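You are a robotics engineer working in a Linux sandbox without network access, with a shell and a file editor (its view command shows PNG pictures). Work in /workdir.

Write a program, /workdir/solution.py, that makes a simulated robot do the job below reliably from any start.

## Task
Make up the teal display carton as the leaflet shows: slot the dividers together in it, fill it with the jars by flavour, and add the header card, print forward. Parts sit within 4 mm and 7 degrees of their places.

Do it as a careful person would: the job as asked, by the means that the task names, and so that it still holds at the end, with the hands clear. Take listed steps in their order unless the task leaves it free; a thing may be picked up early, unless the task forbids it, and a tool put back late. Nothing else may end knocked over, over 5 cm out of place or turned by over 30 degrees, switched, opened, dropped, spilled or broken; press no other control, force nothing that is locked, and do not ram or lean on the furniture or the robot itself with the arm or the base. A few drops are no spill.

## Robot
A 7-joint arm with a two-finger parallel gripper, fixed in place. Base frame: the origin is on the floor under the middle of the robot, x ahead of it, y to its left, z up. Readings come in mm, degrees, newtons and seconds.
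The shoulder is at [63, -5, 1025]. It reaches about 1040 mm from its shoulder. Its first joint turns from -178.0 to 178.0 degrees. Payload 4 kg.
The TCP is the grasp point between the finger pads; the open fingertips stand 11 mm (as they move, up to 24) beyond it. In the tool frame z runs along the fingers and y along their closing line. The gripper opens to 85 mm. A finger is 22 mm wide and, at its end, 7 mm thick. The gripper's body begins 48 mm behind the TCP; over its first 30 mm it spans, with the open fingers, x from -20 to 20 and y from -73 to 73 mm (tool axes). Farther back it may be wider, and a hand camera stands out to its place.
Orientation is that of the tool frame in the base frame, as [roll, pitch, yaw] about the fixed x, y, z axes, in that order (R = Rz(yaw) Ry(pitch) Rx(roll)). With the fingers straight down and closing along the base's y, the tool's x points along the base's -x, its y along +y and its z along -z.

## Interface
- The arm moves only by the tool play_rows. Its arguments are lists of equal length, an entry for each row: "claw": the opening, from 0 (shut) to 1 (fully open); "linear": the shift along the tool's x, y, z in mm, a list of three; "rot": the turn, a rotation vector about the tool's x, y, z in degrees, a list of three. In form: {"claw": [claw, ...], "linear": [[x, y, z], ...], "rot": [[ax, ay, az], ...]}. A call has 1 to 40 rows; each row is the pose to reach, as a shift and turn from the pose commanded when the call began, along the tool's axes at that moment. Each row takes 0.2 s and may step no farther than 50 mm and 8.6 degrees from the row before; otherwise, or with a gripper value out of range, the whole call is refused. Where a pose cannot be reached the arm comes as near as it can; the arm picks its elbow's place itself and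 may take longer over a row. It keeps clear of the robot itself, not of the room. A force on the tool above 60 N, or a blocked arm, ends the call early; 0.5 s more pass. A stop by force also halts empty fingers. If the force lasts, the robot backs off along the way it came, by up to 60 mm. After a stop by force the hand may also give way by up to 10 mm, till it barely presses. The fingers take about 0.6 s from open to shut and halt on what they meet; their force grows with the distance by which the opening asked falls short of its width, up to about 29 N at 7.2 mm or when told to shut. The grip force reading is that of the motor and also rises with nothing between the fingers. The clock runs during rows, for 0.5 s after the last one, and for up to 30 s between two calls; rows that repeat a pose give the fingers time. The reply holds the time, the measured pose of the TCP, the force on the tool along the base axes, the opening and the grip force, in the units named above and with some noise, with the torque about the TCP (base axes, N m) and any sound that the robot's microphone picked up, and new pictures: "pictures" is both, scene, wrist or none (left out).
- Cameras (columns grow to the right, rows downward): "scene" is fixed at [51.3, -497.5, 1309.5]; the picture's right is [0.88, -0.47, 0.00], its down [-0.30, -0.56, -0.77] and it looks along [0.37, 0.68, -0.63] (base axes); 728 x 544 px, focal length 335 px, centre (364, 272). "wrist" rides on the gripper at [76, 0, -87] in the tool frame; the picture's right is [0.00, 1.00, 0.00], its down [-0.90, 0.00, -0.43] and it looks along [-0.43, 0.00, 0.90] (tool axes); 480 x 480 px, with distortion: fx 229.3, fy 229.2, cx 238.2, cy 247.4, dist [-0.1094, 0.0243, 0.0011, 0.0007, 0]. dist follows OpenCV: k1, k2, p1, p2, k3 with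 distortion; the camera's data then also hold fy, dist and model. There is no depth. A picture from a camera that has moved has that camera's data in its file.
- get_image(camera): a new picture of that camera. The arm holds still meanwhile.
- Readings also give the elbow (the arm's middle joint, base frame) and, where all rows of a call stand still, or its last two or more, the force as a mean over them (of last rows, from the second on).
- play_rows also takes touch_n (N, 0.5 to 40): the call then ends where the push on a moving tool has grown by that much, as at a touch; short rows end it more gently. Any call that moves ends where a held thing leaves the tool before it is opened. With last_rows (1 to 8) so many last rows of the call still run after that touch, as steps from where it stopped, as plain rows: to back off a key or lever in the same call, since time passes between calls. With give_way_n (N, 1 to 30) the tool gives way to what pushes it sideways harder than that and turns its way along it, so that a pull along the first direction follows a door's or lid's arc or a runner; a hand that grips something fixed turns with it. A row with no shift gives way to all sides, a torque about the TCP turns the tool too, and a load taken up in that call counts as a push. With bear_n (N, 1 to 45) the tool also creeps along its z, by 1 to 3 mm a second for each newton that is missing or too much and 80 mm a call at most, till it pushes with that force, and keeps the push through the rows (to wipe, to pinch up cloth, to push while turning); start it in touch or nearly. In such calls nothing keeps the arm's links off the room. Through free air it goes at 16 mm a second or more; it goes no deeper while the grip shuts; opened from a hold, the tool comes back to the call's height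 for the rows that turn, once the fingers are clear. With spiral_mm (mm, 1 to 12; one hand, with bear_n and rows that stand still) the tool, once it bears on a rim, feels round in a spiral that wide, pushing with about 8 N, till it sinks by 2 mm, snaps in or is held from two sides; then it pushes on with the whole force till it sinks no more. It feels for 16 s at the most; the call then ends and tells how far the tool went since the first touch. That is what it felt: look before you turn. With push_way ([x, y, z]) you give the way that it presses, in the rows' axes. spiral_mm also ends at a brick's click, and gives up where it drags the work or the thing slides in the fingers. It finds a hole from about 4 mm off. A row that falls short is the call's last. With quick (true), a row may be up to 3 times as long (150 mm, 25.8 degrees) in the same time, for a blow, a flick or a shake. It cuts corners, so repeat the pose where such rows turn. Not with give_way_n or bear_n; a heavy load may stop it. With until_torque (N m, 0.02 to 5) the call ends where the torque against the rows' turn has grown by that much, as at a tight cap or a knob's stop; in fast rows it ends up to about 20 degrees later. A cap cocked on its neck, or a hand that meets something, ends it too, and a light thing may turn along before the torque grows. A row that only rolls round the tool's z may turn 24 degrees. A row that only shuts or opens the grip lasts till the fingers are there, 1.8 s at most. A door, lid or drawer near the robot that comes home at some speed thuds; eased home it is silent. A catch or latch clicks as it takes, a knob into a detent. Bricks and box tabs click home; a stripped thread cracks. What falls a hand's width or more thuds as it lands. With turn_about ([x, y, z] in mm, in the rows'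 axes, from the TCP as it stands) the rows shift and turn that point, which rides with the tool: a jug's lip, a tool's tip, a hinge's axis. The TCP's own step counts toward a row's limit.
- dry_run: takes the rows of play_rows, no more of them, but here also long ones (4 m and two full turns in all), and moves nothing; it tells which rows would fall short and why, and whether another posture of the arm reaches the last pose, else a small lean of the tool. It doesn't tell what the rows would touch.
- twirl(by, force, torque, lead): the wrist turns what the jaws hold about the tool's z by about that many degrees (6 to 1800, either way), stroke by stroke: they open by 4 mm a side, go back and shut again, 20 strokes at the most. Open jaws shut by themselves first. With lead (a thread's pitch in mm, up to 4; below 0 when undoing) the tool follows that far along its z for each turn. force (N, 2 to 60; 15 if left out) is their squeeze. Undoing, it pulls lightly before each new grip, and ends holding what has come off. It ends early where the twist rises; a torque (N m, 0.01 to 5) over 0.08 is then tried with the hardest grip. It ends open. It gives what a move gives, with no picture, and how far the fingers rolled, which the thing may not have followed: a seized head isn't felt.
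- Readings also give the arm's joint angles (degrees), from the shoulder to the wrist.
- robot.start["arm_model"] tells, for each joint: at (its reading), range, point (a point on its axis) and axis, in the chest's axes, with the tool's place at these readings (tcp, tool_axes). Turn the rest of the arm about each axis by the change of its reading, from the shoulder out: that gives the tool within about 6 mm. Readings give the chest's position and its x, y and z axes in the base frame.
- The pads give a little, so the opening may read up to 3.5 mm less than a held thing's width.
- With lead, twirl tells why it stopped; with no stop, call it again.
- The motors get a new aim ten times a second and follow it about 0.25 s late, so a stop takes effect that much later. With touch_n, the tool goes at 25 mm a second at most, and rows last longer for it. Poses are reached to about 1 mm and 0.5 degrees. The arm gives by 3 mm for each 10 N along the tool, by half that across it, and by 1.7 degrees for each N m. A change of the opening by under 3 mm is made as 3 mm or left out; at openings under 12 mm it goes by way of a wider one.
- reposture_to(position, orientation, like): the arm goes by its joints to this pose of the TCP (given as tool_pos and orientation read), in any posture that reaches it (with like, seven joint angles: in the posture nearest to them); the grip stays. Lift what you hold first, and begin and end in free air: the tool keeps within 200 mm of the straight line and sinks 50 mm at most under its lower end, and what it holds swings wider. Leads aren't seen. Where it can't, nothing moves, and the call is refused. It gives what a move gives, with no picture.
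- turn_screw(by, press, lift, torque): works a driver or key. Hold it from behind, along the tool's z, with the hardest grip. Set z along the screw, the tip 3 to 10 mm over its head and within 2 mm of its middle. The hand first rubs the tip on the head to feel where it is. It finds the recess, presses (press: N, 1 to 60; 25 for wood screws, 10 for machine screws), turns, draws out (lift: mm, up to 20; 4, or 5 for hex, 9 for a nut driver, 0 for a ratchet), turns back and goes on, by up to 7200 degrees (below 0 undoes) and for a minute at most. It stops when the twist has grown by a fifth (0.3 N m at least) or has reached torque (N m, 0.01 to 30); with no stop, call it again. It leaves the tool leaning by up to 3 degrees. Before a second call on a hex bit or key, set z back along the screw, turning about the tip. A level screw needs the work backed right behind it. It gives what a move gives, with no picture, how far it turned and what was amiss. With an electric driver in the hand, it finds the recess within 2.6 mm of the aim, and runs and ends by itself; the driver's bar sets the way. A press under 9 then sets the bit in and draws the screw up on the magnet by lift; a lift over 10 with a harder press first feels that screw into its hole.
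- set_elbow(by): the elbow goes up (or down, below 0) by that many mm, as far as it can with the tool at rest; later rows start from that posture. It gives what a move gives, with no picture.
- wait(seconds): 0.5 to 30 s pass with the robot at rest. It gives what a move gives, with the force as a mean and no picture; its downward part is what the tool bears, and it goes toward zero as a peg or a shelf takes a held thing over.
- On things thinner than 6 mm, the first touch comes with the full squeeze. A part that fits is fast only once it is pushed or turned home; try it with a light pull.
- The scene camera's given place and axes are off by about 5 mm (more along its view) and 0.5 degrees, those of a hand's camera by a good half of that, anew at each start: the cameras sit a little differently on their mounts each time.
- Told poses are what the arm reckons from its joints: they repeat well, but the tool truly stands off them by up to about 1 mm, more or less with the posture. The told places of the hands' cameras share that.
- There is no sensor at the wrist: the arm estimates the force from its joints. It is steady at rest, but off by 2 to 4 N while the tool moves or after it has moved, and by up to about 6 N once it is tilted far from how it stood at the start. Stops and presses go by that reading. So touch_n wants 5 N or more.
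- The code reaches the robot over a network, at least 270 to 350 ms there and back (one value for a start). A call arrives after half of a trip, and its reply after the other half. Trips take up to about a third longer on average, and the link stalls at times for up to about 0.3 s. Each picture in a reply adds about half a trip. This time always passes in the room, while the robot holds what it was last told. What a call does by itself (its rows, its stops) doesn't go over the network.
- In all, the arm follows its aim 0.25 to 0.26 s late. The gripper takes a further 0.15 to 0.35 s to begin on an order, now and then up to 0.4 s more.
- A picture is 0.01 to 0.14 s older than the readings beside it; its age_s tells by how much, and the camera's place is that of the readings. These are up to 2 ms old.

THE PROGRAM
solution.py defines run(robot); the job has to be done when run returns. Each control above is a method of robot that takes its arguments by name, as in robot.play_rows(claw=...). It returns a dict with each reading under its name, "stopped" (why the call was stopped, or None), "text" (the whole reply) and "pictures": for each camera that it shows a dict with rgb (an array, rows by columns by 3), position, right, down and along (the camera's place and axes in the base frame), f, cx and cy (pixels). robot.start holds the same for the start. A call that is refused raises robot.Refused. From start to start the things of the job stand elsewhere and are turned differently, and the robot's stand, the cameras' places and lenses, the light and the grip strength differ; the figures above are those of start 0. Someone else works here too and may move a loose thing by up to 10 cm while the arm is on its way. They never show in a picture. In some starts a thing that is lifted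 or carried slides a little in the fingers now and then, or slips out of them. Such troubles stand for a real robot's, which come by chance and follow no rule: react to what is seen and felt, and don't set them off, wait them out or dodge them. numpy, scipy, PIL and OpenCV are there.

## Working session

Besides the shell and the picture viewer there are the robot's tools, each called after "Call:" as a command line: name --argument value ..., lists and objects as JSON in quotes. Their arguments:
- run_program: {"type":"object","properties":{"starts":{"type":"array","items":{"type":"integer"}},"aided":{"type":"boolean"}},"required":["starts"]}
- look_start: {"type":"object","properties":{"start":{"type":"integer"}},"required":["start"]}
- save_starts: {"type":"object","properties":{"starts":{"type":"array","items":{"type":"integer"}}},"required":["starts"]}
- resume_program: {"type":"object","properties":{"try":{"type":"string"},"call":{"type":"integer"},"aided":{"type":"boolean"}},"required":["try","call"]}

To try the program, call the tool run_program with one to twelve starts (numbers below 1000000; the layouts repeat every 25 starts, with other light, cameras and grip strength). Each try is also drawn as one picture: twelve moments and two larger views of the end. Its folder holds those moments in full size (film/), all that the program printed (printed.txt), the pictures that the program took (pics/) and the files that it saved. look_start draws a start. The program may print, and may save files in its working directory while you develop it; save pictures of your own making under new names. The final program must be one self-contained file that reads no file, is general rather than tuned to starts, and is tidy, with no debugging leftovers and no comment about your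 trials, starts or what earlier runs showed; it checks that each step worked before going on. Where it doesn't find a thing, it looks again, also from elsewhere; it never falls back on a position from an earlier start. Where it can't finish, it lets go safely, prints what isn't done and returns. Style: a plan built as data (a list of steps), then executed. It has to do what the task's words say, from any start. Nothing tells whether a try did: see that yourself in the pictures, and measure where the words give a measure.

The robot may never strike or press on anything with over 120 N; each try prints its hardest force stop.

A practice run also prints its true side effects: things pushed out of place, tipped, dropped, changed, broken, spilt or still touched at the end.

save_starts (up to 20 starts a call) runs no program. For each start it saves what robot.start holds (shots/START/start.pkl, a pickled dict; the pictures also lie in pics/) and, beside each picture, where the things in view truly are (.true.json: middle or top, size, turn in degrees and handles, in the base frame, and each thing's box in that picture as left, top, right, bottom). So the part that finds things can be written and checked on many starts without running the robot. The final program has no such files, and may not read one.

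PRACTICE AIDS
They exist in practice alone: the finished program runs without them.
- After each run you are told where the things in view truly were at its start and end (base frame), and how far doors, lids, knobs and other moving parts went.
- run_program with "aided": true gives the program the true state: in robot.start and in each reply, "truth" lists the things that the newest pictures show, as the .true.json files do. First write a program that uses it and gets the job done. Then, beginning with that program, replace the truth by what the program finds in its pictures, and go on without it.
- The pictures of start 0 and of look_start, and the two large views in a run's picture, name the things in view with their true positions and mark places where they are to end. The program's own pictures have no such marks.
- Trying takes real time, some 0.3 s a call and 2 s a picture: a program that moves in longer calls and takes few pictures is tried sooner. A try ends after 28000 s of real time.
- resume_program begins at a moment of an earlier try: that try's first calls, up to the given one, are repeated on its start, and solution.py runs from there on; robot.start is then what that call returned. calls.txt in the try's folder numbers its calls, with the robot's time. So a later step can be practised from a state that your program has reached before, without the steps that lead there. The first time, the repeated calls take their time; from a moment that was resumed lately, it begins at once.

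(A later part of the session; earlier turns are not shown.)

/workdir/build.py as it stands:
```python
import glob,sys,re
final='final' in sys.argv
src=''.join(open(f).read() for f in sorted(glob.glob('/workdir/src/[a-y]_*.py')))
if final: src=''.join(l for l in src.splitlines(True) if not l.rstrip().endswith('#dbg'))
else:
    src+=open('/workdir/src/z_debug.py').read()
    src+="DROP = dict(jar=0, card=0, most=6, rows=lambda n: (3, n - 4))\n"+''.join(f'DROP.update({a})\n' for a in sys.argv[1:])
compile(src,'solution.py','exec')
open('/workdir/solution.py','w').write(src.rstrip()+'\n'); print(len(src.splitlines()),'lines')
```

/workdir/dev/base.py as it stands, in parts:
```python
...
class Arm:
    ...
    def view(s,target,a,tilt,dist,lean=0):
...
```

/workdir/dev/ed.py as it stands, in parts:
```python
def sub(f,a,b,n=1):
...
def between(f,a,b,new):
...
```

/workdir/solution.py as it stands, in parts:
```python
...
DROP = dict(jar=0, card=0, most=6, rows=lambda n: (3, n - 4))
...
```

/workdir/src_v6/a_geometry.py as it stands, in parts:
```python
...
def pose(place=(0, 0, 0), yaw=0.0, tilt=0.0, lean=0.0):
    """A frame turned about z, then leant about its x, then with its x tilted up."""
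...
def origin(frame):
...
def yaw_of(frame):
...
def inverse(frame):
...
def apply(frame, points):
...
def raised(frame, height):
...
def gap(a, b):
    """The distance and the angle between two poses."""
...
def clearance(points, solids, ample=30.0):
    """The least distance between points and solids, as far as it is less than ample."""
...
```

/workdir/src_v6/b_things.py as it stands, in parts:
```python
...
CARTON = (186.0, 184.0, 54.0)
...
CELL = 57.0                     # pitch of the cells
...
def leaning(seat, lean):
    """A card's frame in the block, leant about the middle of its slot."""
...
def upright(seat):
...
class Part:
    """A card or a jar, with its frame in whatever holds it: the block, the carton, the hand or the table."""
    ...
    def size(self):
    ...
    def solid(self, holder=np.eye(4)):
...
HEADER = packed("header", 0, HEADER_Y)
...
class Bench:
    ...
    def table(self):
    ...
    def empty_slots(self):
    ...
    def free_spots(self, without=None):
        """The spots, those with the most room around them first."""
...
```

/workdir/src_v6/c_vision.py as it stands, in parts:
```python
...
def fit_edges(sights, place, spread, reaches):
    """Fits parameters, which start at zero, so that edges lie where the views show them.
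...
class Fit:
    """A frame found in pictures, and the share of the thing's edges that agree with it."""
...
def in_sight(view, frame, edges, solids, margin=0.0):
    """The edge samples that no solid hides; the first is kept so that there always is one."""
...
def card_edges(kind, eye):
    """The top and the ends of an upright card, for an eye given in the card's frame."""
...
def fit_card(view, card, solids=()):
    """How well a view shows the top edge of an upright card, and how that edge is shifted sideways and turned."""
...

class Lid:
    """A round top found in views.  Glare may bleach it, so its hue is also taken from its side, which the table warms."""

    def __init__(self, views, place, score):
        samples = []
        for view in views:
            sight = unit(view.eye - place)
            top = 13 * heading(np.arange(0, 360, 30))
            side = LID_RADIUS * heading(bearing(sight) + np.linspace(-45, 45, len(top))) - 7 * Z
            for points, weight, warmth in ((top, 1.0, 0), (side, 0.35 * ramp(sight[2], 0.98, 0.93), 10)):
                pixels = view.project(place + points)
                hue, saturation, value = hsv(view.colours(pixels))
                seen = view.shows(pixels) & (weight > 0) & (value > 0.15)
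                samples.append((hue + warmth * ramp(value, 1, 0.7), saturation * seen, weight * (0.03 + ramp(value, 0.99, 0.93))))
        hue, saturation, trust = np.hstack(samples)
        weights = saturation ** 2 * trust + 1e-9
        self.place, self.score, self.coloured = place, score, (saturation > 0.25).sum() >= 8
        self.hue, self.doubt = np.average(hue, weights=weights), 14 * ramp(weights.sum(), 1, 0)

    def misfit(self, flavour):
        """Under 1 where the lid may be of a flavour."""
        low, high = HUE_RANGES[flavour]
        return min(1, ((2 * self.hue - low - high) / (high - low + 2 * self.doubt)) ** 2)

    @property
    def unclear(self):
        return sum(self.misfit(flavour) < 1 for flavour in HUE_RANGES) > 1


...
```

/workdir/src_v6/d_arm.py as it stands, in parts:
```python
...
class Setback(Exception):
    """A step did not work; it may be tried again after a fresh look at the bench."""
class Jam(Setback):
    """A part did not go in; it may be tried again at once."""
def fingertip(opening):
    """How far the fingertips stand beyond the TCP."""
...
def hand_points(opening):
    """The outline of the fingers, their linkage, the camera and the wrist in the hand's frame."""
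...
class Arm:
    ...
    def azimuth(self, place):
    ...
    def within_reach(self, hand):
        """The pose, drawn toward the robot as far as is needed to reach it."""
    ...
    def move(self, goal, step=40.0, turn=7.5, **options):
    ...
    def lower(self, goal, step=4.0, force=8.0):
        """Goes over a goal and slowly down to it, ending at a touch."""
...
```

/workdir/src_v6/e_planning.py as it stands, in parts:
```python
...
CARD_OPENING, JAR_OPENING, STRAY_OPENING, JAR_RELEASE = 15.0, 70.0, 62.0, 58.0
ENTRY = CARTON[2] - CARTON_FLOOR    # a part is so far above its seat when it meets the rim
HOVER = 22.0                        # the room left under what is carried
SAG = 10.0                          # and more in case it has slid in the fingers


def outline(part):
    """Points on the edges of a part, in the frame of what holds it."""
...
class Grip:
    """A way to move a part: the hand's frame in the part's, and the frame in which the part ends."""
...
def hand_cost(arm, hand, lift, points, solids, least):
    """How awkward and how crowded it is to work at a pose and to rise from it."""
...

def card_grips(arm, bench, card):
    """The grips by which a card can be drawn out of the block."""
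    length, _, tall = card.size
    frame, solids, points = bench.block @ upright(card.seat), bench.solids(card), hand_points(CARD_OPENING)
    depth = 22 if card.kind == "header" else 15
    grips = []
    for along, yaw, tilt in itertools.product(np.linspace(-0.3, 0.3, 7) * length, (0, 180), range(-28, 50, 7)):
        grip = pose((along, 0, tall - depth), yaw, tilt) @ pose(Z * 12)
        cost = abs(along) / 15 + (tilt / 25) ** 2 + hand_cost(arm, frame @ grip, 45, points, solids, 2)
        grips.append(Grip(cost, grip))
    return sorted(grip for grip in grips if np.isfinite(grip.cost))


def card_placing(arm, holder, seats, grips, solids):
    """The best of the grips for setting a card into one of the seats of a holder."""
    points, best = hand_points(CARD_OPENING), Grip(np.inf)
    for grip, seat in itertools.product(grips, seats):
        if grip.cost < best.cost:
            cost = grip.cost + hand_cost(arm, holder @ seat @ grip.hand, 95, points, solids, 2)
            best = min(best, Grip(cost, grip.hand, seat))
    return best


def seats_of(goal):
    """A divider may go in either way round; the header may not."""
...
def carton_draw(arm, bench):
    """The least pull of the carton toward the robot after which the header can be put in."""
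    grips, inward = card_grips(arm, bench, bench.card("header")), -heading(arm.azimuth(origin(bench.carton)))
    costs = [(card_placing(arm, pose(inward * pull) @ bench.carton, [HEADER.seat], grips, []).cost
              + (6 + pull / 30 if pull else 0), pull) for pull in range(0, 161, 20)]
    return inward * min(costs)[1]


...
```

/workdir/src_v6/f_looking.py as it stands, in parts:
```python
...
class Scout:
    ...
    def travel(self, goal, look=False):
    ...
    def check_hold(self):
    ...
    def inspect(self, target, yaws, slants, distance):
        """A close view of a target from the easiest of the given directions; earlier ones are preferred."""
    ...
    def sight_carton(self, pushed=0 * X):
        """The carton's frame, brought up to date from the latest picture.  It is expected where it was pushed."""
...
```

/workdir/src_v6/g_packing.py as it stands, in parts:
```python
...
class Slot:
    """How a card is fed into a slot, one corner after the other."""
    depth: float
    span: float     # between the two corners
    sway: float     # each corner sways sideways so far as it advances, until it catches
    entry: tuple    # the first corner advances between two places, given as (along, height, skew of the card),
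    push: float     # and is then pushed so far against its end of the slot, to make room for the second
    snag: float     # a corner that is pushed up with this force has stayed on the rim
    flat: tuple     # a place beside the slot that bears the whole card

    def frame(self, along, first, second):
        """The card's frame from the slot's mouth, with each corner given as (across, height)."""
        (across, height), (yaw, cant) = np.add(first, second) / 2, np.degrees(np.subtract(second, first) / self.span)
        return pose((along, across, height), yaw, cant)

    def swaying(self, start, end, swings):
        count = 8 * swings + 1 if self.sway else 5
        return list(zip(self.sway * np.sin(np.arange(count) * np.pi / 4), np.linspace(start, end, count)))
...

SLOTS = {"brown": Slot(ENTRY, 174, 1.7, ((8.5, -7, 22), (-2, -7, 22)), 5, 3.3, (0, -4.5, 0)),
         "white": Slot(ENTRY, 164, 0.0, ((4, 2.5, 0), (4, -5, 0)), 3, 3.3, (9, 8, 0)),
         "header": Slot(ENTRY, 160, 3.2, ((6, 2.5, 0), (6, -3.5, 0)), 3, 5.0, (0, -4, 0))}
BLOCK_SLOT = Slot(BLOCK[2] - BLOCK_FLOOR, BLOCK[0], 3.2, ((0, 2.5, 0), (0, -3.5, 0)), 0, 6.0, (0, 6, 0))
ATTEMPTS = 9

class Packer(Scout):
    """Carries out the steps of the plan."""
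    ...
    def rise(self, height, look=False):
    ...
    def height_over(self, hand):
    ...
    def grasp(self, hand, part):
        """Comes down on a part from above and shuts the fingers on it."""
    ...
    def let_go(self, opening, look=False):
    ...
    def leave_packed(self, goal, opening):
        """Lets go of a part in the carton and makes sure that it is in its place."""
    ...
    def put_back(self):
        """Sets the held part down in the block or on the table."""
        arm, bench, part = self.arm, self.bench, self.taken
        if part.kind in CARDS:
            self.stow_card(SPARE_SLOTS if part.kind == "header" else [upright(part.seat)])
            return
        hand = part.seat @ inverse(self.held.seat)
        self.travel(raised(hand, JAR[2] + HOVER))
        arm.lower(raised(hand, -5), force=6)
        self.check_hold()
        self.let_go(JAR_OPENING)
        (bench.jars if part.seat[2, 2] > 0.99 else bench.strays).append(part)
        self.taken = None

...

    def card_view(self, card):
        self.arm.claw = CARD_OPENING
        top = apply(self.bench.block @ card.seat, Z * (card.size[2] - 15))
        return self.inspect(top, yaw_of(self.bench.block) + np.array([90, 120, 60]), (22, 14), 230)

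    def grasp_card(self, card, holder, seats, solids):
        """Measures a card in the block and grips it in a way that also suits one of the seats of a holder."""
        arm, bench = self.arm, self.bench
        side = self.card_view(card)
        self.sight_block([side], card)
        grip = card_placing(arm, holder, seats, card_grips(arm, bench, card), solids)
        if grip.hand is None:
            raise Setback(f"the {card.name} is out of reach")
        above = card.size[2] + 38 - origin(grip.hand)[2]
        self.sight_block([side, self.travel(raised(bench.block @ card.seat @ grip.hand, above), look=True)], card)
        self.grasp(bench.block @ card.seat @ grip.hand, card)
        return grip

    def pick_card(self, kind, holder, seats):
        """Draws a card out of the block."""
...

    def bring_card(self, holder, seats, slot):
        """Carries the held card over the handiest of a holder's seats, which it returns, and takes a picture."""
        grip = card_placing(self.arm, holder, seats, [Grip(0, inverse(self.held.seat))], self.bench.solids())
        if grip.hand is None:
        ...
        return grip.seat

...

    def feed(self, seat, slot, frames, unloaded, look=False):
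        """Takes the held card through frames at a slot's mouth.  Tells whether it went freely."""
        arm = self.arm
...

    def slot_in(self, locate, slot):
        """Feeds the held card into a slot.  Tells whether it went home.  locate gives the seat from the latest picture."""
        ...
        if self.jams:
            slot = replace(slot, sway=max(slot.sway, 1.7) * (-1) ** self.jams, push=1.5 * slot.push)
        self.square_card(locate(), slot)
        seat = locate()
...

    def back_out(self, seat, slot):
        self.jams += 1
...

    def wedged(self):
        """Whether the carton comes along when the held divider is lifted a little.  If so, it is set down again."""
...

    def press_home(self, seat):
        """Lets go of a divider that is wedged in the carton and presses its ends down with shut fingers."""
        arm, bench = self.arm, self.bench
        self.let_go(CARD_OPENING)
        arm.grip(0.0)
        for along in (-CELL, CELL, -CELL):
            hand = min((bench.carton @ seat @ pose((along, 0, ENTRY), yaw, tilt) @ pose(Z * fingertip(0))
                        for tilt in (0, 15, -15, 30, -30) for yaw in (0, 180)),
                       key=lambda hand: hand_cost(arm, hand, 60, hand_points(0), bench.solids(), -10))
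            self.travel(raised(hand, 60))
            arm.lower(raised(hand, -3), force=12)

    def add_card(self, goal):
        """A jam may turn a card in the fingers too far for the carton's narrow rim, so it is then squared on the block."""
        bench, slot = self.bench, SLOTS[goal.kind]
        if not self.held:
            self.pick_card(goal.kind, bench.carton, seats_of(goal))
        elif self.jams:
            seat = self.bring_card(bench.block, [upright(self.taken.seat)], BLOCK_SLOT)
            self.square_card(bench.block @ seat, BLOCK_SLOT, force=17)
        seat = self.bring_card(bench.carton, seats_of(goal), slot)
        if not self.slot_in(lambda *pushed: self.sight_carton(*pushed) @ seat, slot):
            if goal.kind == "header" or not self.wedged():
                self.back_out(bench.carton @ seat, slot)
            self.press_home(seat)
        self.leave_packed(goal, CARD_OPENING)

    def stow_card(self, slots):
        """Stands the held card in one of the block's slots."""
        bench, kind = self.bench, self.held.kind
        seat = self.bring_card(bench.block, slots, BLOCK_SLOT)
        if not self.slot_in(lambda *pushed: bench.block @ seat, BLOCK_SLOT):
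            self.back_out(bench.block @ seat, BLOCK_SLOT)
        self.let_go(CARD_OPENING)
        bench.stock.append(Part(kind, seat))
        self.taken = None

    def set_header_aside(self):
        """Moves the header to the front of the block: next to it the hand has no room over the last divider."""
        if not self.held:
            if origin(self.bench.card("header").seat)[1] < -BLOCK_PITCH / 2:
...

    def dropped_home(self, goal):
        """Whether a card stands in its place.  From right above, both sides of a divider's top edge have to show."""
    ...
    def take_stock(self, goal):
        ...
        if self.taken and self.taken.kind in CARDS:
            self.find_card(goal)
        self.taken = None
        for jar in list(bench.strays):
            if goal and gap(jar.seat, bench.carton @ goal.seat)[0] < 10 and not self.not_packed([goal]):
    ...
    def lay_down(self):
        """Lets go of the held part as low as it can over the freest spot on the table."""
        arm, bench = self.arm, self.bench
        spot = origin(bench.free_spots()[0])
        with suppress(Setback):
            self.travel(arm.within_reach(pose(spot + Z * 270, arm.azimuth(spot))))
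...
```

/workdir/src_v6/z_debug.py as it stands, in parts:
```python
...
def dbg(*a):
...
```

```bash
cd /workdir/dev && cat > e1.py <<'EOF'
from ed import *
sub('c','''class Lid:
''','''def search_card(views, kind, slots, span, depth, solids):
    """The frame of a card in one of some slots, however it is shifted along it or tipped up at one end."""
    def fit(slot, start):
        def place(v):
            along, lift, lean, across, yaw = start + v
            return [slot @ leaning(pose((along, across, abs(lift) / 2), yaw, np.degrees(lift / span)), lean)] * len(views)

        frame = place(0)[0]
        sights = [(view, in_sight(view, frame, card_edges(kind, apply(inverse(frame), view.eye)), solids, 1.0)) for view in views]
        values, agreed, expected = fit_edges(sights, place, np.array([6, 6, 2, 1, 1.0]), (7, 4, 2))
        return Fit((agreed / np.maximum(expected, 12)).mean() - np.abs(start).sum() / 1000, place(values)[0])

    lifts, leans = np.linspace(-depth, depth, 1 + 2 * round(depth / 14)), (-2.5, 2.5) if kind == "header" else (0,)
    return max(fit(slot, np.array([*start, 0, 0])) for slot in slots for start in itertools.product(range(-30, 31, 10), lifts, leans))


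class Lid:
''')
sub('e','''SAG = 10.0                          # and more in case it has slid in the fingers
''','''SAG = 10.0                          # and more in case it has slid in the fingers
SWING = 45.0                        # a card that has jammed may have swung down by so much
''')
sub('e','''def card_grips(arm, bench, card):
    """The grips by which a card can be drawn out of the block."""
    length, _, tall = card.size
    frame, solids, points = bench.block @ upright(card.seat),''','''def card_grips(arm, bench, card, holder):
    """The grips by which a card can be drawn out of its holder."""
    length, _, tall = card.size
    frame, solids, points = holder @ upright(card.seat),''')
sub('e','def card_placing(arm, holder, seats, grips, solids):','def card_placing(arm, holder, seats, grips, solids, lift=95):')
sub('e','holder @ seat @ grip.hand, 95, points','holder @ seat @ grip.hand, lift, points')
sub('e','''card_grips(arm, bench, bench.card("header")), -heading''','''card_grips(arm, bench, bench.card("header"), bench.block), -heading''')
sub('e','''bench.card("header"))
            best =''','''bench.card("header"), path[-1])
            best =''')
sub('g','''6.0, (0, 6, 0))
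''','''6.0, (0, 9, 0), 2 * SWING)
CORNER_RESTS = [pose(yaw=yaw) @ pose((0, y, CARTON[2])) for yaw in range(45, 360, 90) for y in (-70, 70)]
''')
sub('g','''    flat: tuple     # a place beside the slot that bears the whole card
''','''    rest: tuple     # a place beside the slot that bears the whole card,
    probe: float    # which is felt for so far below where it should be met
''')
sub('g','(0, -4.5, 0))','(0, -4.5, 0), 10)'); sub('g','(9, 8, 0))','(9, 8, 0), 10)'); sub('g','(0, -4, 0))','(0, -4, 0), 10)')
sub('g','''else [upright(part.seat)])''','''else bench.empty_slots())''')
between('g','    def card_view(','    def grasp_card(','''    def card_view(self, card):
        """A view of the face of a card, given as a solid."""
        self.arm.claw = CARD_OPENING
        yaws = yaw_of(card.frame) + np.array([90, 120, 60, -90, -120, -60])
        return self.inspect(apply(card.frame, Z * (card.size[2] - 15)), yaws[:3 if card.size == HEADER.size else 6], (22, 14), 230)

''')
sub('g','side = self.card_view(card)','side = self.card_view(card.solid(bench.block))')
sub('g','card_grips(arm, bench, card), solids)','card_grips(arm, bench, card, bench.block), solids)')
between('g','    def bring_card(','    def feed(','''    def bring_card(self, holder, seats, depth):
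        """Carries the held card over the handiest of a holder's seats, which it returns, and takes a picture."""
        lift = depth + HOVER + SAG
        grip = card_placing(self.arm, holder, seats, [Grip(0, inverse(self.held.seat))], self.bench.solids(), lift)
        if grip.hand is None:
            raise Setback(f"the place for the {self.held.name} is out of reach")
        self.travel(raised(holder @ grip.seat @ grip.hand, lift), look=True)
        dbg('HELD', self.held.kind, self.arm.hand @ self.held.seat @ pose(Z * self.held.size[2] / 2))  #dbg
        return grip.seat

    def square_card(self, rest, probe):
        """Presses the held card's edge on a rest, which squares it and tells how far it has slid in the fingers."""
        hand = rest @ inverse(self.held.seat)
        self.arm.lower(raised(hand, -probe), step=2, force=16 if self.jams else 11)
        self.check_hold()
        slid = self.height_over(hand)
        dbg('squared', slid)  #dbg
        if slid < 6 - probe:
            self.back_out(rest, "sits askew in the fingers")
        self.held.seat = self.held.seat @ pose(-Z * slid)
        self.rise(10, look=True)
        if self.held.kind != "header":
            fit = fit_card(self.arm.view, self.held.solid(self.arm.hand))
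            self.held.seat = self.held.seat @ (fit.frame if fit.share > 0.7 else pose())

''')
sub('g','self.square_card(locate(), slot)','self.square_card(raised(locate(), slot.depth) @ pose(slot.rest), slot.probe)')
between('g','    def back_out(','    def wedged(','''    def back_out(self, rim, trouble):
        """Lifts the held card clear of a rim, however it may hang by now."""
        self.jams += 1
        self.held.seat = self.held.seat @ pose(-Z * SWING)
        self.rise(HOVER - self.height_over(rim @ inverse(self.held.seat)))
        raise Jam(f"the {self.held.name} {trouble}")

''')
between('g','    def press_home(','    def set_header_aside(','''    def press_home(self, seat):
        """Lets go of a divider that is wedged in the carton and presses its ends down with shut fingers."""
        arm, bench, proud = self.arm, self.bench, {}
        self.let_go(CARD_OPENING, look=True)
        arm.grip(0.0)
        for along in (-CELL, CELL, -CELL):
            hand = min((bench.carton @ seat @ pose((along, 0, ENTRY), yaw, tilt) @ pose(Z * fingertip(0))
                        for tilt in (0, 15, -15, 30, -30) for yaw in (0, 180)),
                       key=lambda hand: hand_cost(arm, hand, 60, hand_points(0), bench.solids(), -10))
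            self.travel(raised(hand, 60))
            arm.lower(raised(hand, -3), force=12)
            proud[along] = self.height_over(hand)
        dbg('proud', *proud.values())  #dbg
        if max(proud.values()) > 3:
            self.rise(60)
            raise Setback(f"the {self.taken.name} stands askew in the carton")

    def add_card(self, goal):
        """A card that has jammed may have turned in the fingers: a divider is squared, the header is gripped anew."""
        bench, slot = self.bench, SLOTS[goal.kind]
        if self.held and self.jams and goal is HEADER:
            self.put_back()
        elif self.held and self.jams:
            others = replace(bench, carton=None).solids()
            rests = [rest for rest in CORNER_RESTS if clearance(outline(Part(goal.kind, bench.carton @ rest)), others) > 8]
            self.square_card(bench.carton @ self.bring_card(bench.carton, rests, 0), 2 * SWING)
        if not self.held:
            self.pick_card(goal.kind, bench.carton, seats_of(goal))
        seat = self.bring_card(bench.carton, seats_of(goal), ENTRY)
        if not self.slot_in(lambda *pushed: self.sight_carton(*pushed) @ seat, slot):
            if goal is HEADER or not self.wedged():
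                self.back_out(raised(bench.carton @ seat, ENTRY), "did not go in")
            self.press_home(seat)
        self.leave_packed(goal, CARD_OPENING)

    def stow_card(self, slots):
        """Stands the held card in one of the block's slots."""
        bench = self.bench
        seat = self.bring_card(bench.block, slots, BLOCK_SLOT.depth)
        if not self.slot_in(lambda *pushed: bench.block @ seat, BLOCK_SLOT):
            self.back_out(raised(bench.block @ seat, BLOCK_SLOT.depth), "did not go in")
        self.let_go(CARD_OPENING)
        self.find_card([seat])

''')
between('g','    def dropped_home(','    # Jars.','''    def seek_card(self, holder, seats, slot):
        """Looks from the side and from above for the card that was taken.  The fit's frame is given in the holder's."""
        kind, slots = self.taken.kind, [holder @ seat for seat in seats]
        card = Part(kind, np.mean(slots, 0)).solid()
        top = apply(card.frame, Z * card.size[2])
        views = [self.card_view(card), self.inspect(top, self.arm.azimuth(top) + np.array([0, 45, -45]), [0], 240)]
        fit = search_card(views, kind, slots, slot.span, slot.depth, self.bench.solids())
        dbg('seek_card', fit.share, inverse(holder) @ fit.frame, fit.frame @ pose(Z * card.size[2] / 2))  #dbg
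        return Fit(fit.share, inverse(holder) @ fit.frame)

    def find_card(self, slots, goal=None):
        """Finds a card that has left the fingers, in slots of the block or at its goal in the carton."""
        bench, lost = self.bench, self.taken
        in_block = self.seek_card(bench.block, slots, BLOCK_SLOT)
        in_carton = self.seek_card(bench.carton, [goal.seat], SLOTS[lost.kind]) if goal else Fit(0)
        if max(in_block, in_carton).share < 0.6:
            raise Setback(f"the {lost.name} has fallen where it cannot be picked up")
        if in_block > in_carton:
            bench.stock.append(Part(lost.kind, in_block.frame))
        elif gap(in_carton.frame, goal.seat)[0] < 4:
            bench.contents.append(goal)
        else:
            self.retake_card(Part(lost.kind, in_carton.frame), goal)

    def retake_card(self, card, goal):
        """Draws a card that stands askew out of the carton."""
        arm, bench = self.arm, self.bench
        grip = card_placing(arm, bench.carton, seats_of(goal), card_grips(arm, bench, card, bench.carton), bench.solids())
        if grip.hand is None:
            raise Setback(f"the {card.name} is out of reach")
        hand = bench.carton @ card.seat @ grip.hand
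        self.travel(arm.within_reach(raised(hand, 80)))
        self.grasp(hand, card)
        self.held, self.jams = Part(card.kind, inverse(grip.hand)), 0
        self.rise(ENTRY + HOVER)

''')
sub('g','''            self.find_card(goal)
        self.taken = None
''','''            self.find_card(bench.empty_slots(), goal)
        if not self.held:
            self.taken = None
''')
sub('g','''        self.find_card([seat])
''','''        self.find_card([seat])
        self.taken = None
''')
sub('g','''over the freest spot on the table."""
        arm, bench = self.arm, self.bench
        spot = origin(bench.free_spots()[0])
''','''over the freest spot, on the table or in the carton."""
        arm, bench = self.arm, self.bench
        spot = origin(replace(bench, spots=bench.spots + [bench.carton]).free_spots()[0])
''')
EOF
python3 e1.py && cd .. && python3 build.py && grep -n "def card_view" -A6 src/g_packing.py && cat dev/cal.py | head -60
```

```text
1974 lines
105:    def card_view(self, card):
106-        """A view of the face of a card, given as a solid."""
107-        self.arm.claw = CARD_OPENING
108-        yaws = yaw_of(card.frame) + np.array([90, 120, 60, -90, -120, -60])
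109-        return self.inspect(apply(card.frame, Z * (card.size[2] - 15)), yaws[:3 if card.size == HEADER.size else 6], (22, 14), 230)
110-
111-    def grasp_card(self, card, holder, seats, solids):
exec(open('/workdir/dev/y1.py').read().split('def one(')[0])
import os
def cal(run):
    f=f'/workdir/runs/{run}/cal.npy'
    if not os.path.exists(f):
        s=int(run.split('start')[1]); V=[pview(g) for g in wrists(run)[2:9]]; V=[v for v in V if v.eye[2]<1100][:5]+V[:1]
        c=calibrate(V,truth(s)[0]); np.save(f,np.array(calibrate(V,c[1])[:2]))
    return np.load(f)
def cview(f,op=0.0):
    v=pview(f,op); v.frame=v.told@cal(f.split('/')[-3])[0]; return v
def jars(s):
    t=json.load(open(f'/workdir/shots/{s%25}/pics/000_scene.true.json'))['things']
    return [(x['name'].split()[0],np.array(x['centre'][:2]+[824.])) for x in t if 'jar' in x['name']]
def crop(v,P,n=80,sc=2): return cv2.resize(cv2.getRectSubPix(v.rgb.astype(np.uint8),(n,n),tuple(map(float,v.project(P)))),None,fx=sc,fy=sc,interpolation=cv2.INTER_CUBIC)
def sheet(ims,cols=9):
    h,w=ims[0].shape[:2]; M=np.zeros((h*-(-len(ims)//cols),w*min(cols,len(ims)),3),np.uint8)
    for k,t in enumerate(ims): M[k//cols*h:k//cols*h+h,k%cols*w:k%cols*w+w]=t
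    Image.fromarray(M).save('/tmp/m.png')
say=builtins.print
```

```bash
cd /workdir/dev && cat > e2.py <<'EOF'
from ed import *
between('g','        yaws = yaw_of(card.frame) + np','    def grasp_card(','''        top = apply(card.frame, Z * (card.size[2] - 15))
        return self.inspect(top, yaw_of(card.frame) + np.array([90, 120, 60]), (22, 14), 230)

''')
open('/workdir/src/z_debug.py','a').write('''
_feed = Packer.feed
def _feed_slipping(self, seat, slot, frames, unloaded, look=False):
    if not hasattr(self, 'plans'):
        self.plans, self.rng = {}, np.random.default_rng(DROP['seed'] + int(self.arm.correction[0, 3] * 1e4) % 9973)
    key = (self.taken.kind, len(self.bench.contents), slot.depth)
    plan = self.plans.setdefault(key, (self.rng.random() < DROP['slide'].get(key[0], 0), self.rng.random() < DROP['first']))
    if plan[0] and plan[1] == look:
        self.plans[key] = (False, False)
        k = int(len(frames) * (self.rng.uniform(0.3, 0.99) if look else self.rng.uniform(0, 0.5)))
        lose = self.rng.random() < DROP['lose']
        _feed(self, seat, slot, frames[:k + 1], unloaded)
        dbg('INJECT', key, 'first' if look else 'second', k, len(frames), 'lose' * lose)
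        self.arm.grip(12.0)
        if lose: self.arm.move(raised(self.arm.aim, 25), step=8)
        self.arm.grip(0.0, look=True); self.check_hold()
        frames = frames[k:]
    return _feed(self, seat, slot, frames, unloaded, look)
Packer.feed = _feed_slipping
''')
s=open('/workdir/build.py').read().replace('DROP = dict(jar=0,','DROP = dict(slide={}, first=0.25, lose=0.4, seed=0, jar=0,'); open('/workdir/build.py','w').write(s)
EOF
python3 e2.py && cd .. && python3 build.py "slide=dict(brown=0.6,white=0.4,header=0.9),first=0.15"
```

```text
1994 lines
```

Call:
run_program --starts '[3,4,6,7,8,9]' --aided true

```text
start 3: the program ran to its end; ended at 491 s after 111 calls; force stops 0; side effects: none; picture: runs/039_start3/film.png
truly, at the start (base frame, mm): display carton middle [673.0, -199.0, 767.0], turned -93.0 degrees; brown divider strip middle [583.0, 28.0, 771.0], turned -89.0 degrees; white divider strip middle [665.0, 29.0, 771.0], turned -89.0 degrees; brown divider strip middle [624.0, 28.0, 771.0], turned -89.0 degrees; white divider strip middle [706.0, 29.0, 771.0], turned -89.0 degrees; header card middle [745.0, 29.0, 821.0], turned -89.0 degrees; orange trial jar middle [637.0, 195.0, 782.0], turned 75.0 degrees; orange trial jar middle [507.0, -191.0, 782.0], turned -83.0 degrees; orange trial jar middle [670.0, -366.0, 782.0], turned 82.0 degrees; lemon trial jar middle [516.0, -113.0, 782.0], turned 24.0 degrees; lemon trial jar middle [583.0, -348.0, 782.0], turned -112.0 degrees; lemon trial jar middle [812.0, -363.0, 782.0], turned 58.0 degrees; guava trial jar middle [501.0, -12.0, 782.0], turned 5.0 degrees; guava trial jar middle [498.0, -282.0, 782.0], turned 74.0 degrees; guava trial jar middle [506.0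, -365.0, 782.0], turned 79.0 degrees
truly, at the end (base frame, mm): display carton middle [679.0, -206.0, 767.0], turned -92.0 degrees; brown divider strip middle [581.0, 36.0, 771.0], turned 91.0 degrees; white divider strip middle [663.0, 24.0, 771.0], turned -89.0 degrees; brown divider strip middle [622.0, 24.0, 771.0], turned -90.0 degrees; white divider strip middle [704.0, 24.0, 771.0], turned -89.0 degrees; header card middle [741.0, 25.0, 821.0], turned -89.0 degrees; orange trial jar middle [637.0, 195.0, 782.0], turned 75.0 degrees; orange trial jar middle [507.0, -191.0, 782.0], turned -83.0 degrees; orange trial jar middle [670.0, -366.0, 782.0], turned 82.0 degrees; lemon trial jar middle [516.0, -113.0, 782.0], turned 24.0 degrees; lemon trial jar middle [583.0, -348.0, 782.0], turned -112.0 degrees; lemon trial jar middle [812.0, -363.0, 782.0], turned 58.0 degrees; guava trial jar middle [501.0, -12.0, 782.0], turned 5.0 degrees; guava trial jar middle [498.0, -282.0, 782.0], turned 74.0 degrees; guava trial jar middle [506.0, -365.0, 782.0], turned 79.0 degrees; slotted block middle [666.0, 24.0, 751.0], turned -89.0 degrees
Could not slot in the back brown divider: the brown card has slipped out of the fingers
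Could not slot in the back brown divider: the brown card sits askew in the fingers
Could not slot in the back brown divider: the brown card sits askew in the fingers
Could not slot in the back brown divider: the brown card sits askew in the fingers
Could not slot in the back brown divider: the brown card sits askew in the fingers
Could not slot in the back brown divider: the brown card sits askew in the fingers
Could not slot in the back brown divider: the brown card sits askew in the fingers
Could not slot in the back brown divider: the brown card sits askew in the fingers
Could not slot in the back brown divider: the brown card sits askew in the fingers
Not done: slot in the back brown divider; slot in the front brown divider; bring the header within reach; slot in the left white divider; set the header aside to make room for the hand; slot in the right white divider; put the orange jar in the back row; put the lemon jar in the back row; put the guava jar in the back row; put the orange jar in the middle row; put the lemon jar in the middle row; put the guava jar in the middle row; put the orange jar in the front row; put the lemon jar in the front row; put the guava jar in the front row; check the jars; bring the header's slot within reach; add the header card, print forward; put the carton back; check the display

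start 4: the program ran to its end; ended at 406 s after 99 calls; force stops 0; side effects: none; picture: runs/039_start4/film.png
truly, at the start (base frame, mm): display carton middle [613.0, -155.0, 767.0], turned 137.0 degrees; brown divider strip middle [732.0, 22.0, 771.0], turned -129.0 degrees; white divider strip middle [796.0, -29.0, 771.0], turned -129.0 degrees; brown divider strip middle [764.0, -4.0, 771.0], turned -129.0 degrees; white divider strip middle [828.0, -55.0, 771.0], turned -129.0 degrees; header card middle [858.0, -79.0, 821.0], turned -129.0 degrees; orange trial jar middle [680.0, 127.0, 782.0], turned 172.0 degrees; orange trial jar middle [502.0, -64.0, 782.0], turned 118.0 degrees; orange trial jar middle [438.0, -302.0, 782.0], turned -36.0 degrees; lemon trial jar middle [534.0, 27.0, 782.0], turned -34.0 degrees; lemon trial jar middle [399.0, -230.0, 782.0], turned 135.0 degrees; lemon trial jar middle [540.0, -383.0, 782.0], turned 117.0 degrees; guava trial jar middle [608.0, 86.0, 782.0], turned -52.0 degrees; guava trial jar middle [398.0, -102.0, 782.0], turned 3.0 degrees; guava trial jar middle [342.0, -177.0, 782.0], turned -93.0 degrees
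truly, at the end (base frame, mm): display carton middle [616.0, -158.0, 767.0], turned 137.0 degrees; brown divider strip middle [590.0, -182.0, 794.0], turned 144.0 degrees; white divider strip middle [796.0, -30.0, 771.0], turned -129.0 degrees; brown divider strip middle [765.0, -4.0, 771.0], turned -129.0 degrees; white divider strip middle [828.0, -55.0, 771.0], turned -129.0 degrees; header card middle [858.0, -79.0, 821.0], turned -129.0 degrees; orange trial jar middle [680.0, 127.0, 782.0], turned 172.0 degrees; orange trial jar middle [502.0, -64.0, 782.0], turned 118.0 degrees; orange trial jar middle [438.0, -302.0, 782.0], turned -36.0 degrees; lemon trial jar middle [534.0, 27.0, 782.0], turned -34.0 degrees; lemon trial jar middle [399.0, -230.0, 782.0], turned 135.0 degrees; lemon trial jar middle [540.0, -383.0, 782.0], turned 117.0 degrees; guava trial jar middle [640.0, -3.0, 782.0], turned -53.0 degrees; guava trial jar middle [398.0, -102.0, 782.0], turned 3.0 degrees; guava trial jar middle [342.0, -177.0, 782.0], turned -93.0 degrees; drink mix display leaflet middle [787.0, -403.0, 873.0], turned -130.0 degrees
Could not slot in the back brown divider: the brown card has slipped out of the fingers
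Could not slot in the back brown divider: the brown card has fallen where it cannot be picked up
Could not slot in the back brown divider: the brown card has fallen where it cannot be picked up
Could not slot in the back brown divider: the brown card has fallen where it cannot be picked up
Could not slot in the back brown divider: the brown card has fallen where it cannot be picked up
Could not slot in the back brown divider: the brown card has fallen where it cannot be picked up
Could not slot in the back brown divider: the brown card has fallen where it cannot be picked up
Could not slot in the back brown divider: the brown card has fallen where it cannot be picked up
Could not slot in the back brown divider: the brown card has fallen where it cannot be picked up
Not done: slot in the back brown divider; slot in the front brown divider; bring the header within reach; slot in the left white divider; set the header aside to make room for the hand; slot in the right white divider; put the orange jar in the back row; put the lemon jar in the back row; put the guava jar in the back row; put the orange jar in the middle row; put the lemon jar in the middle row; put the guava jar in the middle row; put the orange jar in the front row; put the lemon jar in the front row; put the guava jar in the front row; check the jars; bring the header's slot within reach; add the header card, print forward; put the carton back; check the display

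start 6: the program ran to its end; ended at 567 s after 126 calls; force stops 0; side effects: none; picture: runs/039_start6/film.png
truly, at the start (base frame, mm): display carton middle [607.0, -184.0, 767.0], turned 56.0 degrees; brown divider strip middle [700.0, 26.0, 771.0], turned -107.0 degrees; white divider strip middle [779.0, 3.0, 771.0], turned -107.0 degrees; brown divider strip middle [740.0, 14.0, 771.0], turned -107.0 degrees; white divider strip middle [818.0, -9.0, 771.0], turned -107.0 degrees; header card middle [856.0, -20.0, 821.0], turned -107.0 degrees; orange trial jar middle [707.0, 184.0, 782.0], turned 41.0 degrees; orange trial jar middle [466.0, -27.0, 782.0], turned -58.0 degrees; orange trial jar middle [422.0, -274.0, 782.0], turned 173.0 degrees; lemon trial jar middle [514.0, 38.0, 782.0], turned -142.0 degrees; lemon trial jar middle [295.0, -220.0, 782.0], turned 66.0 degrees; lemon trial jar middle [504.0, -349.0, 782.0], turned -147.0 degrees; guava trial jar middle [592.0, 104.0, 782.0], turned 103.0 degrees; guava trial jar middle [437.0, -119.0, 782.0], turned -57.0 degrees; guava trial jar middle [336.0, -153.0, 782.0], turned -35.0 degrees; slotted block middle [782.0, 2.0, 751.0], turned -107.0 degrees
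truly, at the end (base frame, mm): display carton middle [618.0, -180.0, 767.0], turned 56.0 degrees; brown divider strip middle [704.0, 34.0, 771.0], turned 74.0 degrees; white divider strip middle [781.0, 3.0, 771.0], turned -105.0 degrees; brown divider strip middle [741.0, 14.0, 771.0], turned -105.0 degrees; white divider strip middle [820.0, -10.0, 771.0], turned -105.0 degrees; header card middle [855.0, -20.0, 821.0], turned -105.0 degrees; orange trial jar middle [707.0, 184.0, 782.0], turned 41.0 degrees; orange trial jar middle [466.0, -27.0, 782.0], turned -58.0 degrees; orange trial jar middle [422.0, -274.0, 782.0], turned 173.0 degrees; lemon trial jar middle [514.0, 38.0, 782.0], turned -142.0 degrees; lemon trial jar middle [295.0, -220.0, 782.0], turned 66.0 degrees; lemon trial jar middle [504.0, -349.0, 782.0], turned -147.0 degrees; guava trial jar middle [592.0, 104.0, 782.0], turned 103.0 degrees; guava trial jar middle [437.0, -119.0, 782.0], turned -57.0 degrees; guava trial jar middle [336.0, -153.0, 782.0], turned -35.0 degrees; slotted block middle [783.0, 3.0, 751.0], turned -105.0 degrees
Could not slot in the back brown divider: the brown card has slipped out of the fingers
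Could not slot in the back brown divider: the brown card sits askew in the fingers
Could not slot in the back brown divider: the brown card sits askew in the fingers
Could not slot in the back brown divider: the brown card sits askew in the fingers
Could not slot in the back brown divider: the brown card sits askew in the fingers
Could not slot in the back brown divider: the brown card sits askew in the fingers
Could not slot in the back brown divider: the brown card sits askew in the fingers
Could not slot in the back brown divider: the brown card sits askew in the fingers
Could not slot in the back brown divider: the brown card sits askew in the fingers
Not done: slot in the back brown divider; slot in the front brown divider; bring the header within reach; slot in the left white divider; set the header aside to make room for the hand; slot in the right white divider; put the orange jar in the back row; put the lemon jar in the back row; put the guava jar in the back row; put the orange jar in the middle row; put the lemon jar in the middle row; put the guava jar in the middle row; put the orange jar in the front row; put the lemon jar in the front row; put the guava jar in the front row; check the jars; bring the header's slot within reach; add the header card, print forward; put the carton back; check the display

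start 7: the program ran to its end; ended at 1447 s after 328 calls; force stops 0; side effects: none; picture: runs/039_start7/film.png
truly, at the start (base frame, mm): display carton middle [716.0, -69.0, 767.0], turned 179.0 degrees; brown divider strip middle [619.0, 152.0, 771.0], turned -91.0 degrees; white divider strip middle [701.0, 151.0, 771.0], turned -91.0 degrees; brown divider strip middle [660.0, 152.0, 771.0], turned -91.0 degrees; white divider strip middle [742.0, 151.0, 771.0], turned -91.0 degrees; header card middle [781.0, 150.0, 821.0], turned -91.0 degrees; orange trial jar middle [592.0, 331.0, 782.0], turned 126.0 degrees; orange trial jar middle [505.0, -43.0, 782.0], turned 93.0 degrees; orange trial jar middle [630.0, -210.0, 782.0], turned 15.0 degrees; lemon trial jar middle [507.0, 45.0, 782.0], turned -23.0 degrees; lemon trial jar middle [527.0, -241.0, 782.0], turned 102.0 degrees; lemon trial jar middle [760.0, -222.0, 782.0], turned 10.0 degrees; guava trial jar middle [549.0, 161.0, 782.0], turned 13.0 degrees; guava trial jar middle [452.0, -116.0, 782.0], turned 105.0 degrees; guava trial jar middle [443.0, -208.0, 782.0], turned 176.0 degrees; slotted block middle [704.0, 151.0, 751.0], turned -91.0 degrees
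truly, at the end (base frame, mm): display carton middle [728.0, -70.0, 767.0], turned 179.0 degrees; brown divider strip middle [727.0, -94.0, 769.0], turned 179.0 degrees; white divider strip middle [756.0, -66.0, 769.0], turned 89.0 degrees; brown divider strip middle [728.0, -37.0, 769.0], turned 179.0 degrees; white divider strip middle [699.0, -65.0, 769.0], turned 89.0 degrees; header card middle [726.0, -155.0, 819.0], turned 179.0 degrees; orange trial jar middle [783.0, -125.0, 786.0], turned 88.0 degrees; orange trial jar middle [788.0, -10.0, 786.0], turned 94.0 degrees; orange trial jar middle [785.0, -68.0, 786.0], turned 2.0 degrees; lemon trial jar middle [730.0, -9.0, 786.0], turned -125.0 degrees; lemon trial jar middle [729.0, -123.0, 786.0], turned 104.0 degrees; lemon trial jar middle [729.0, -67.0, 786.0], turned -16.0 degrees; guava trial jar middle [670.0, -123.0, 786.0], turned 15.0 degrees; guava trial jar middle [673.0, -9.0, 786.0], turned 140.0 degrees; guava trial jar middle [672.0, -66.0, 786.0], turned -150.0 degrees; drink mix display leaflet middle [961.0, -68.0, 873.0], turned -86.0 degrees
Could not slot in the front brown divider: the brown card has slipped out of the fingers
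Could not slot in the left white divider: the white card has slipped out of the fingers
Could not slot in the left white divider: the white card has fallen where it cannot be picked up
Could not slot in the left white divider: the white card sits askew in the fingers
Could not set the header aside to make room for the hand: the header card has slipped out of the fingers
Could not set the header aside to make room for the hand: the header card has fallen where it cannot be picked up
Could not add the header card, print forward: the header card has slipped out of the fingers
Could not add the header card, print forward: the header card has fallen where it cannot be picked up
Could not add the header card, print forward: the header card sits askew in the fingers
Could not add the header card, print forward: the header card did not go in
Could not add the header card, print forward: the header card did not go in
The display is made up.

start 8: the program ran to its end; ended at 591 s after 129 calls; force stops 0; side effects: none; picture: runs/039_start8/film.png
truly, at the start (base frame, mm): display carton middle [446.0, 536.0, 767.0], turned -33.0 degrees; brown divider strip middle [204.0, 643.0, 771.0], turned -56.0 degrees; white divider strip middle [272.0, 688.0, 771.0], turned -56.0 degrees; brown divider strip middle [238.0, 665.0, 771.0], turned -56.0 degrees; white divider strip middle [306.0, 711.0, 771.0], turned -56.0 degrees; header card middle [339.0, 732.0, 821.0], turned -56.0 degrees; orange trial jar middle [69.0, 676.0, 782.0], turned -24.0 degrees; orange trial jar middle [290.0, 380.0, 782.0], turned 30.0 degrees; orange trial jar middle [565.0, 356.0, 782.0], turned 45.0 degrees; lemon trial jar middle [222.0, 432.0, 782.0], turned 43.0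 degrees; lemon trial jar middle [483.0, 311.0, 782.0], turned 13.0 degrees; lemon trial jar middle [621.0, 444.0, 782.0], turned -5.0 degrees; guava trial jar middle [162.0, 562.0, 782.0], turned 25.0 degrees; guava trial jar middle [385.0, 291.0, 782.0], turned 51.0 degrees; guava trial jar middle [440.0, 210.0, 782.0], turned 157.0 degrees; slotted block middle [274.0, 690.0, 751.0], turned -56.0 degrees
truly, at the end (base frame, mm): display carton middle [502.0, 510.0, 767.0], turned -31.0 degrees; brown divider strip middle [202.0, 644.0, 771.0], turned -57.0 degrees; white divider strip middle [271.0, 689.0, 771.0], turned -57.0 degrees; brown divider strip middle [237.0, 666.0, 771.0], turned -57.0 degrees; white divider strip middle [305.0, 711.0, 771.0], turned -57.0 degrees; header card middle [336.0, 731.0, 821.0], turned -57.0 degrees; orange trial jar middle [69.0, 676.0, 782.0], turned -24.0 degrees; orange trial jar middle [290.0, 380.0, 782.0], turned 30.0 degrees; orange trial jar middle [565.0, 356.0, 782.0], turned 45.0 degrees; lemon trial jar middle [222.0, 432.0, 782.0], turned 43.0 degrees; lemon trial jar middle [483.0, 311.0, 782.0], turned 13.0 degrees; lemon trial jar middle [621.0, 444.0, 782.0], turned -5.0 degrees; guava trial jar middle [162.0, 562.0, 782.0], turned 25.0 degrees; guava trial jar middle [385.0, 291.0, 782.0], turned 51.0 degrees; guava trial jar middle [440.0, 210.0, 782.0], turned 157.0 degrees; slotted block middle [273.0, 690.0, 751.0], turned -57.0 degrees
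Could not slot in the back brown divider: the brown card did not go in
Could not slot in the back brown divider: the brown card did not go in
Could not slot in the back brown divider: the brown card did not go in
Could not slot in the back brown divider: the brown card sits askew in the fingers
Could not slot in the back brown divider: the brown card did not go in
Could not slot in the back brown divider: the brown card sits askew in the fingers
Could not slot in the back brown divider: the brown card did not go in
Could not slot in the back brown divider: the brown card did not go in
Could not slot in the back brown divider: the brown card did not go in
Not done: slot in the back brown divider; slot in the front brown divider; bring the header within reach; slot in the left white divider; set the header aside to make room for the hand; slot in the right white divider; put the orange jar in the back row; put the lemon jar in the back row; put the guava jar in the back row; put the orange jar in the middle row; put the lemon jar in the middle row; put the guava jar in the middle row; put the orange jar in the front row; put the lemon jar in the front row; put the guava jar in the front row; check the jars; bring the header's slot within reach; add the header card, print forward; put the carton back; check the display

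start 9: the program ran to its end; ended at 641 s after 139 calls; force stops 0; side effects: none; picture: runs/039_start9/film.png
truly, at the start (base frame, mm): display carton middle [614.0, -152.0, 767.0], turned -138.0 degrees; brown divider strip middle [692.0, 67.0, 771.0], turned -119.0 degrees; white divider strip middle [764.0, 28.0, 771.0], turned -119.0 degrees; brown divider strip middle [728.0, 47.0, 771.0], turned -119.0 degrees; white divider strip middle [800.0, 8.0, 771.0], turned -119.0 degrees; header card middle [834.0, -11.0, 821.0], turned -119.0 degrees; orange trial jar middle [692.0, 183.0, 782.0], turned -4.0 degrees; orange trial jar middle [454.0, -30.0, 782.0], turned 35.0 degrees; orange trial jar middle [493.0, -309.0, 782.0], turned 42.0 degrees; lemon trial jar middle [551.0, -5.0, 782.0], turned -29.0 degrees; lemon trial jar middle [391.0, -238.0, 782.0], turned 145.0 degrees; lemon trial jar middle [661.0, -325.0, 782.0], turned -137.0 degrees; guava trial jar middle [586.0, 70.0, 782.0], turned -36.0 degrees; guava trial jar middle [370.0, -123.0, 782.0], turned 20.0 degrees; guava trial jar middle [314.0, -196.0, 782.0], turned 155.0 degrees; slotted block middle [767.0, 26.0, 751.0], turned -119.0 degrees
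truly, at the end (base frame, mm): display carton middle [685.0, -119.0, 767.0], turned -130.0 degrees; brown divider strip middle [688.0, 58.0, 771.0], turned -119.0 degrees; white divider strip middle [774.0, 44.0, 771.0], turned -118.0 degrees; brown divider strip middle [745.0, 77.0, 771.0], turned -118.0 degrees; white divider strip middle [806.0, 16.0, 771.0], turned -118.0 degrees; header card middle [834.0, -9.0, 821.0], turned -118.0 degrees; orange trial jar middle [692.0, 183.0, 782.0], turned -4.0 degrees; orange trial jar middle [454.0, -30.0, 782.0], turned 35.0 degrees; orange trial jar middle [493.0, -309.0, 782.0], turned 42.0 degrees; lemon trial jar middle [551.0, -5.0, 782.0], turned -29.0 degrees; lemon trial jar middle [391.0, -238.0, 782.0], turned 145.0 degrees; lemon trial jar middle [661.0, -325.0, 782.0], turned -137.0 degrees; guava trial jar middle [586.0, 70.0, 782.0], turned -36.0 degrees; guava trial jar middle [370.0, -123.0, 782.0], turned 20.0 degrees; guava trial jar middle [314.0, -196.0, 782.0], turned 155.0 degrees; slotted block middle [768.0, 27.0, 751.0], turned -118.0 degrees
Could not slot in the back brown divider: the brown card did not go in
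Could not slot in the back brown divider: the brown card did not go in
Could not slot in the back brown divider: the brown card sits askew in the fingers
Could not slot in the back brown divider: the brown card did not go in
Could not slot in the back brown divider: the brown card did not go in
Could not slot in the back brown divider: the brown card did not go in
Could not slot in the back brown divider: the brown card did not go in
Could not slot in the back brown divider: the brown card did not go in
Could not slot in the back brown divider: the brown card did not go in
Not done: slot in the back brown divider; slot in the front brown divider; bring the header within reach; slot in the left white divider; set the header aside to make room for the hand; slot in the right white divider; put the orange jar in the back row; put the lemon jar in the back row; put the guava jar in the back row; put the orange jar in the middle row; put the lemon jar in the middle row; put the guava jar in the middle row; put the orange jar in the front row; put the lemon jar in the front row; put the guava jar in the front row; check the jars; bring the header's slot within reach; add the header card, print forward; put the carton back; check the display
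```

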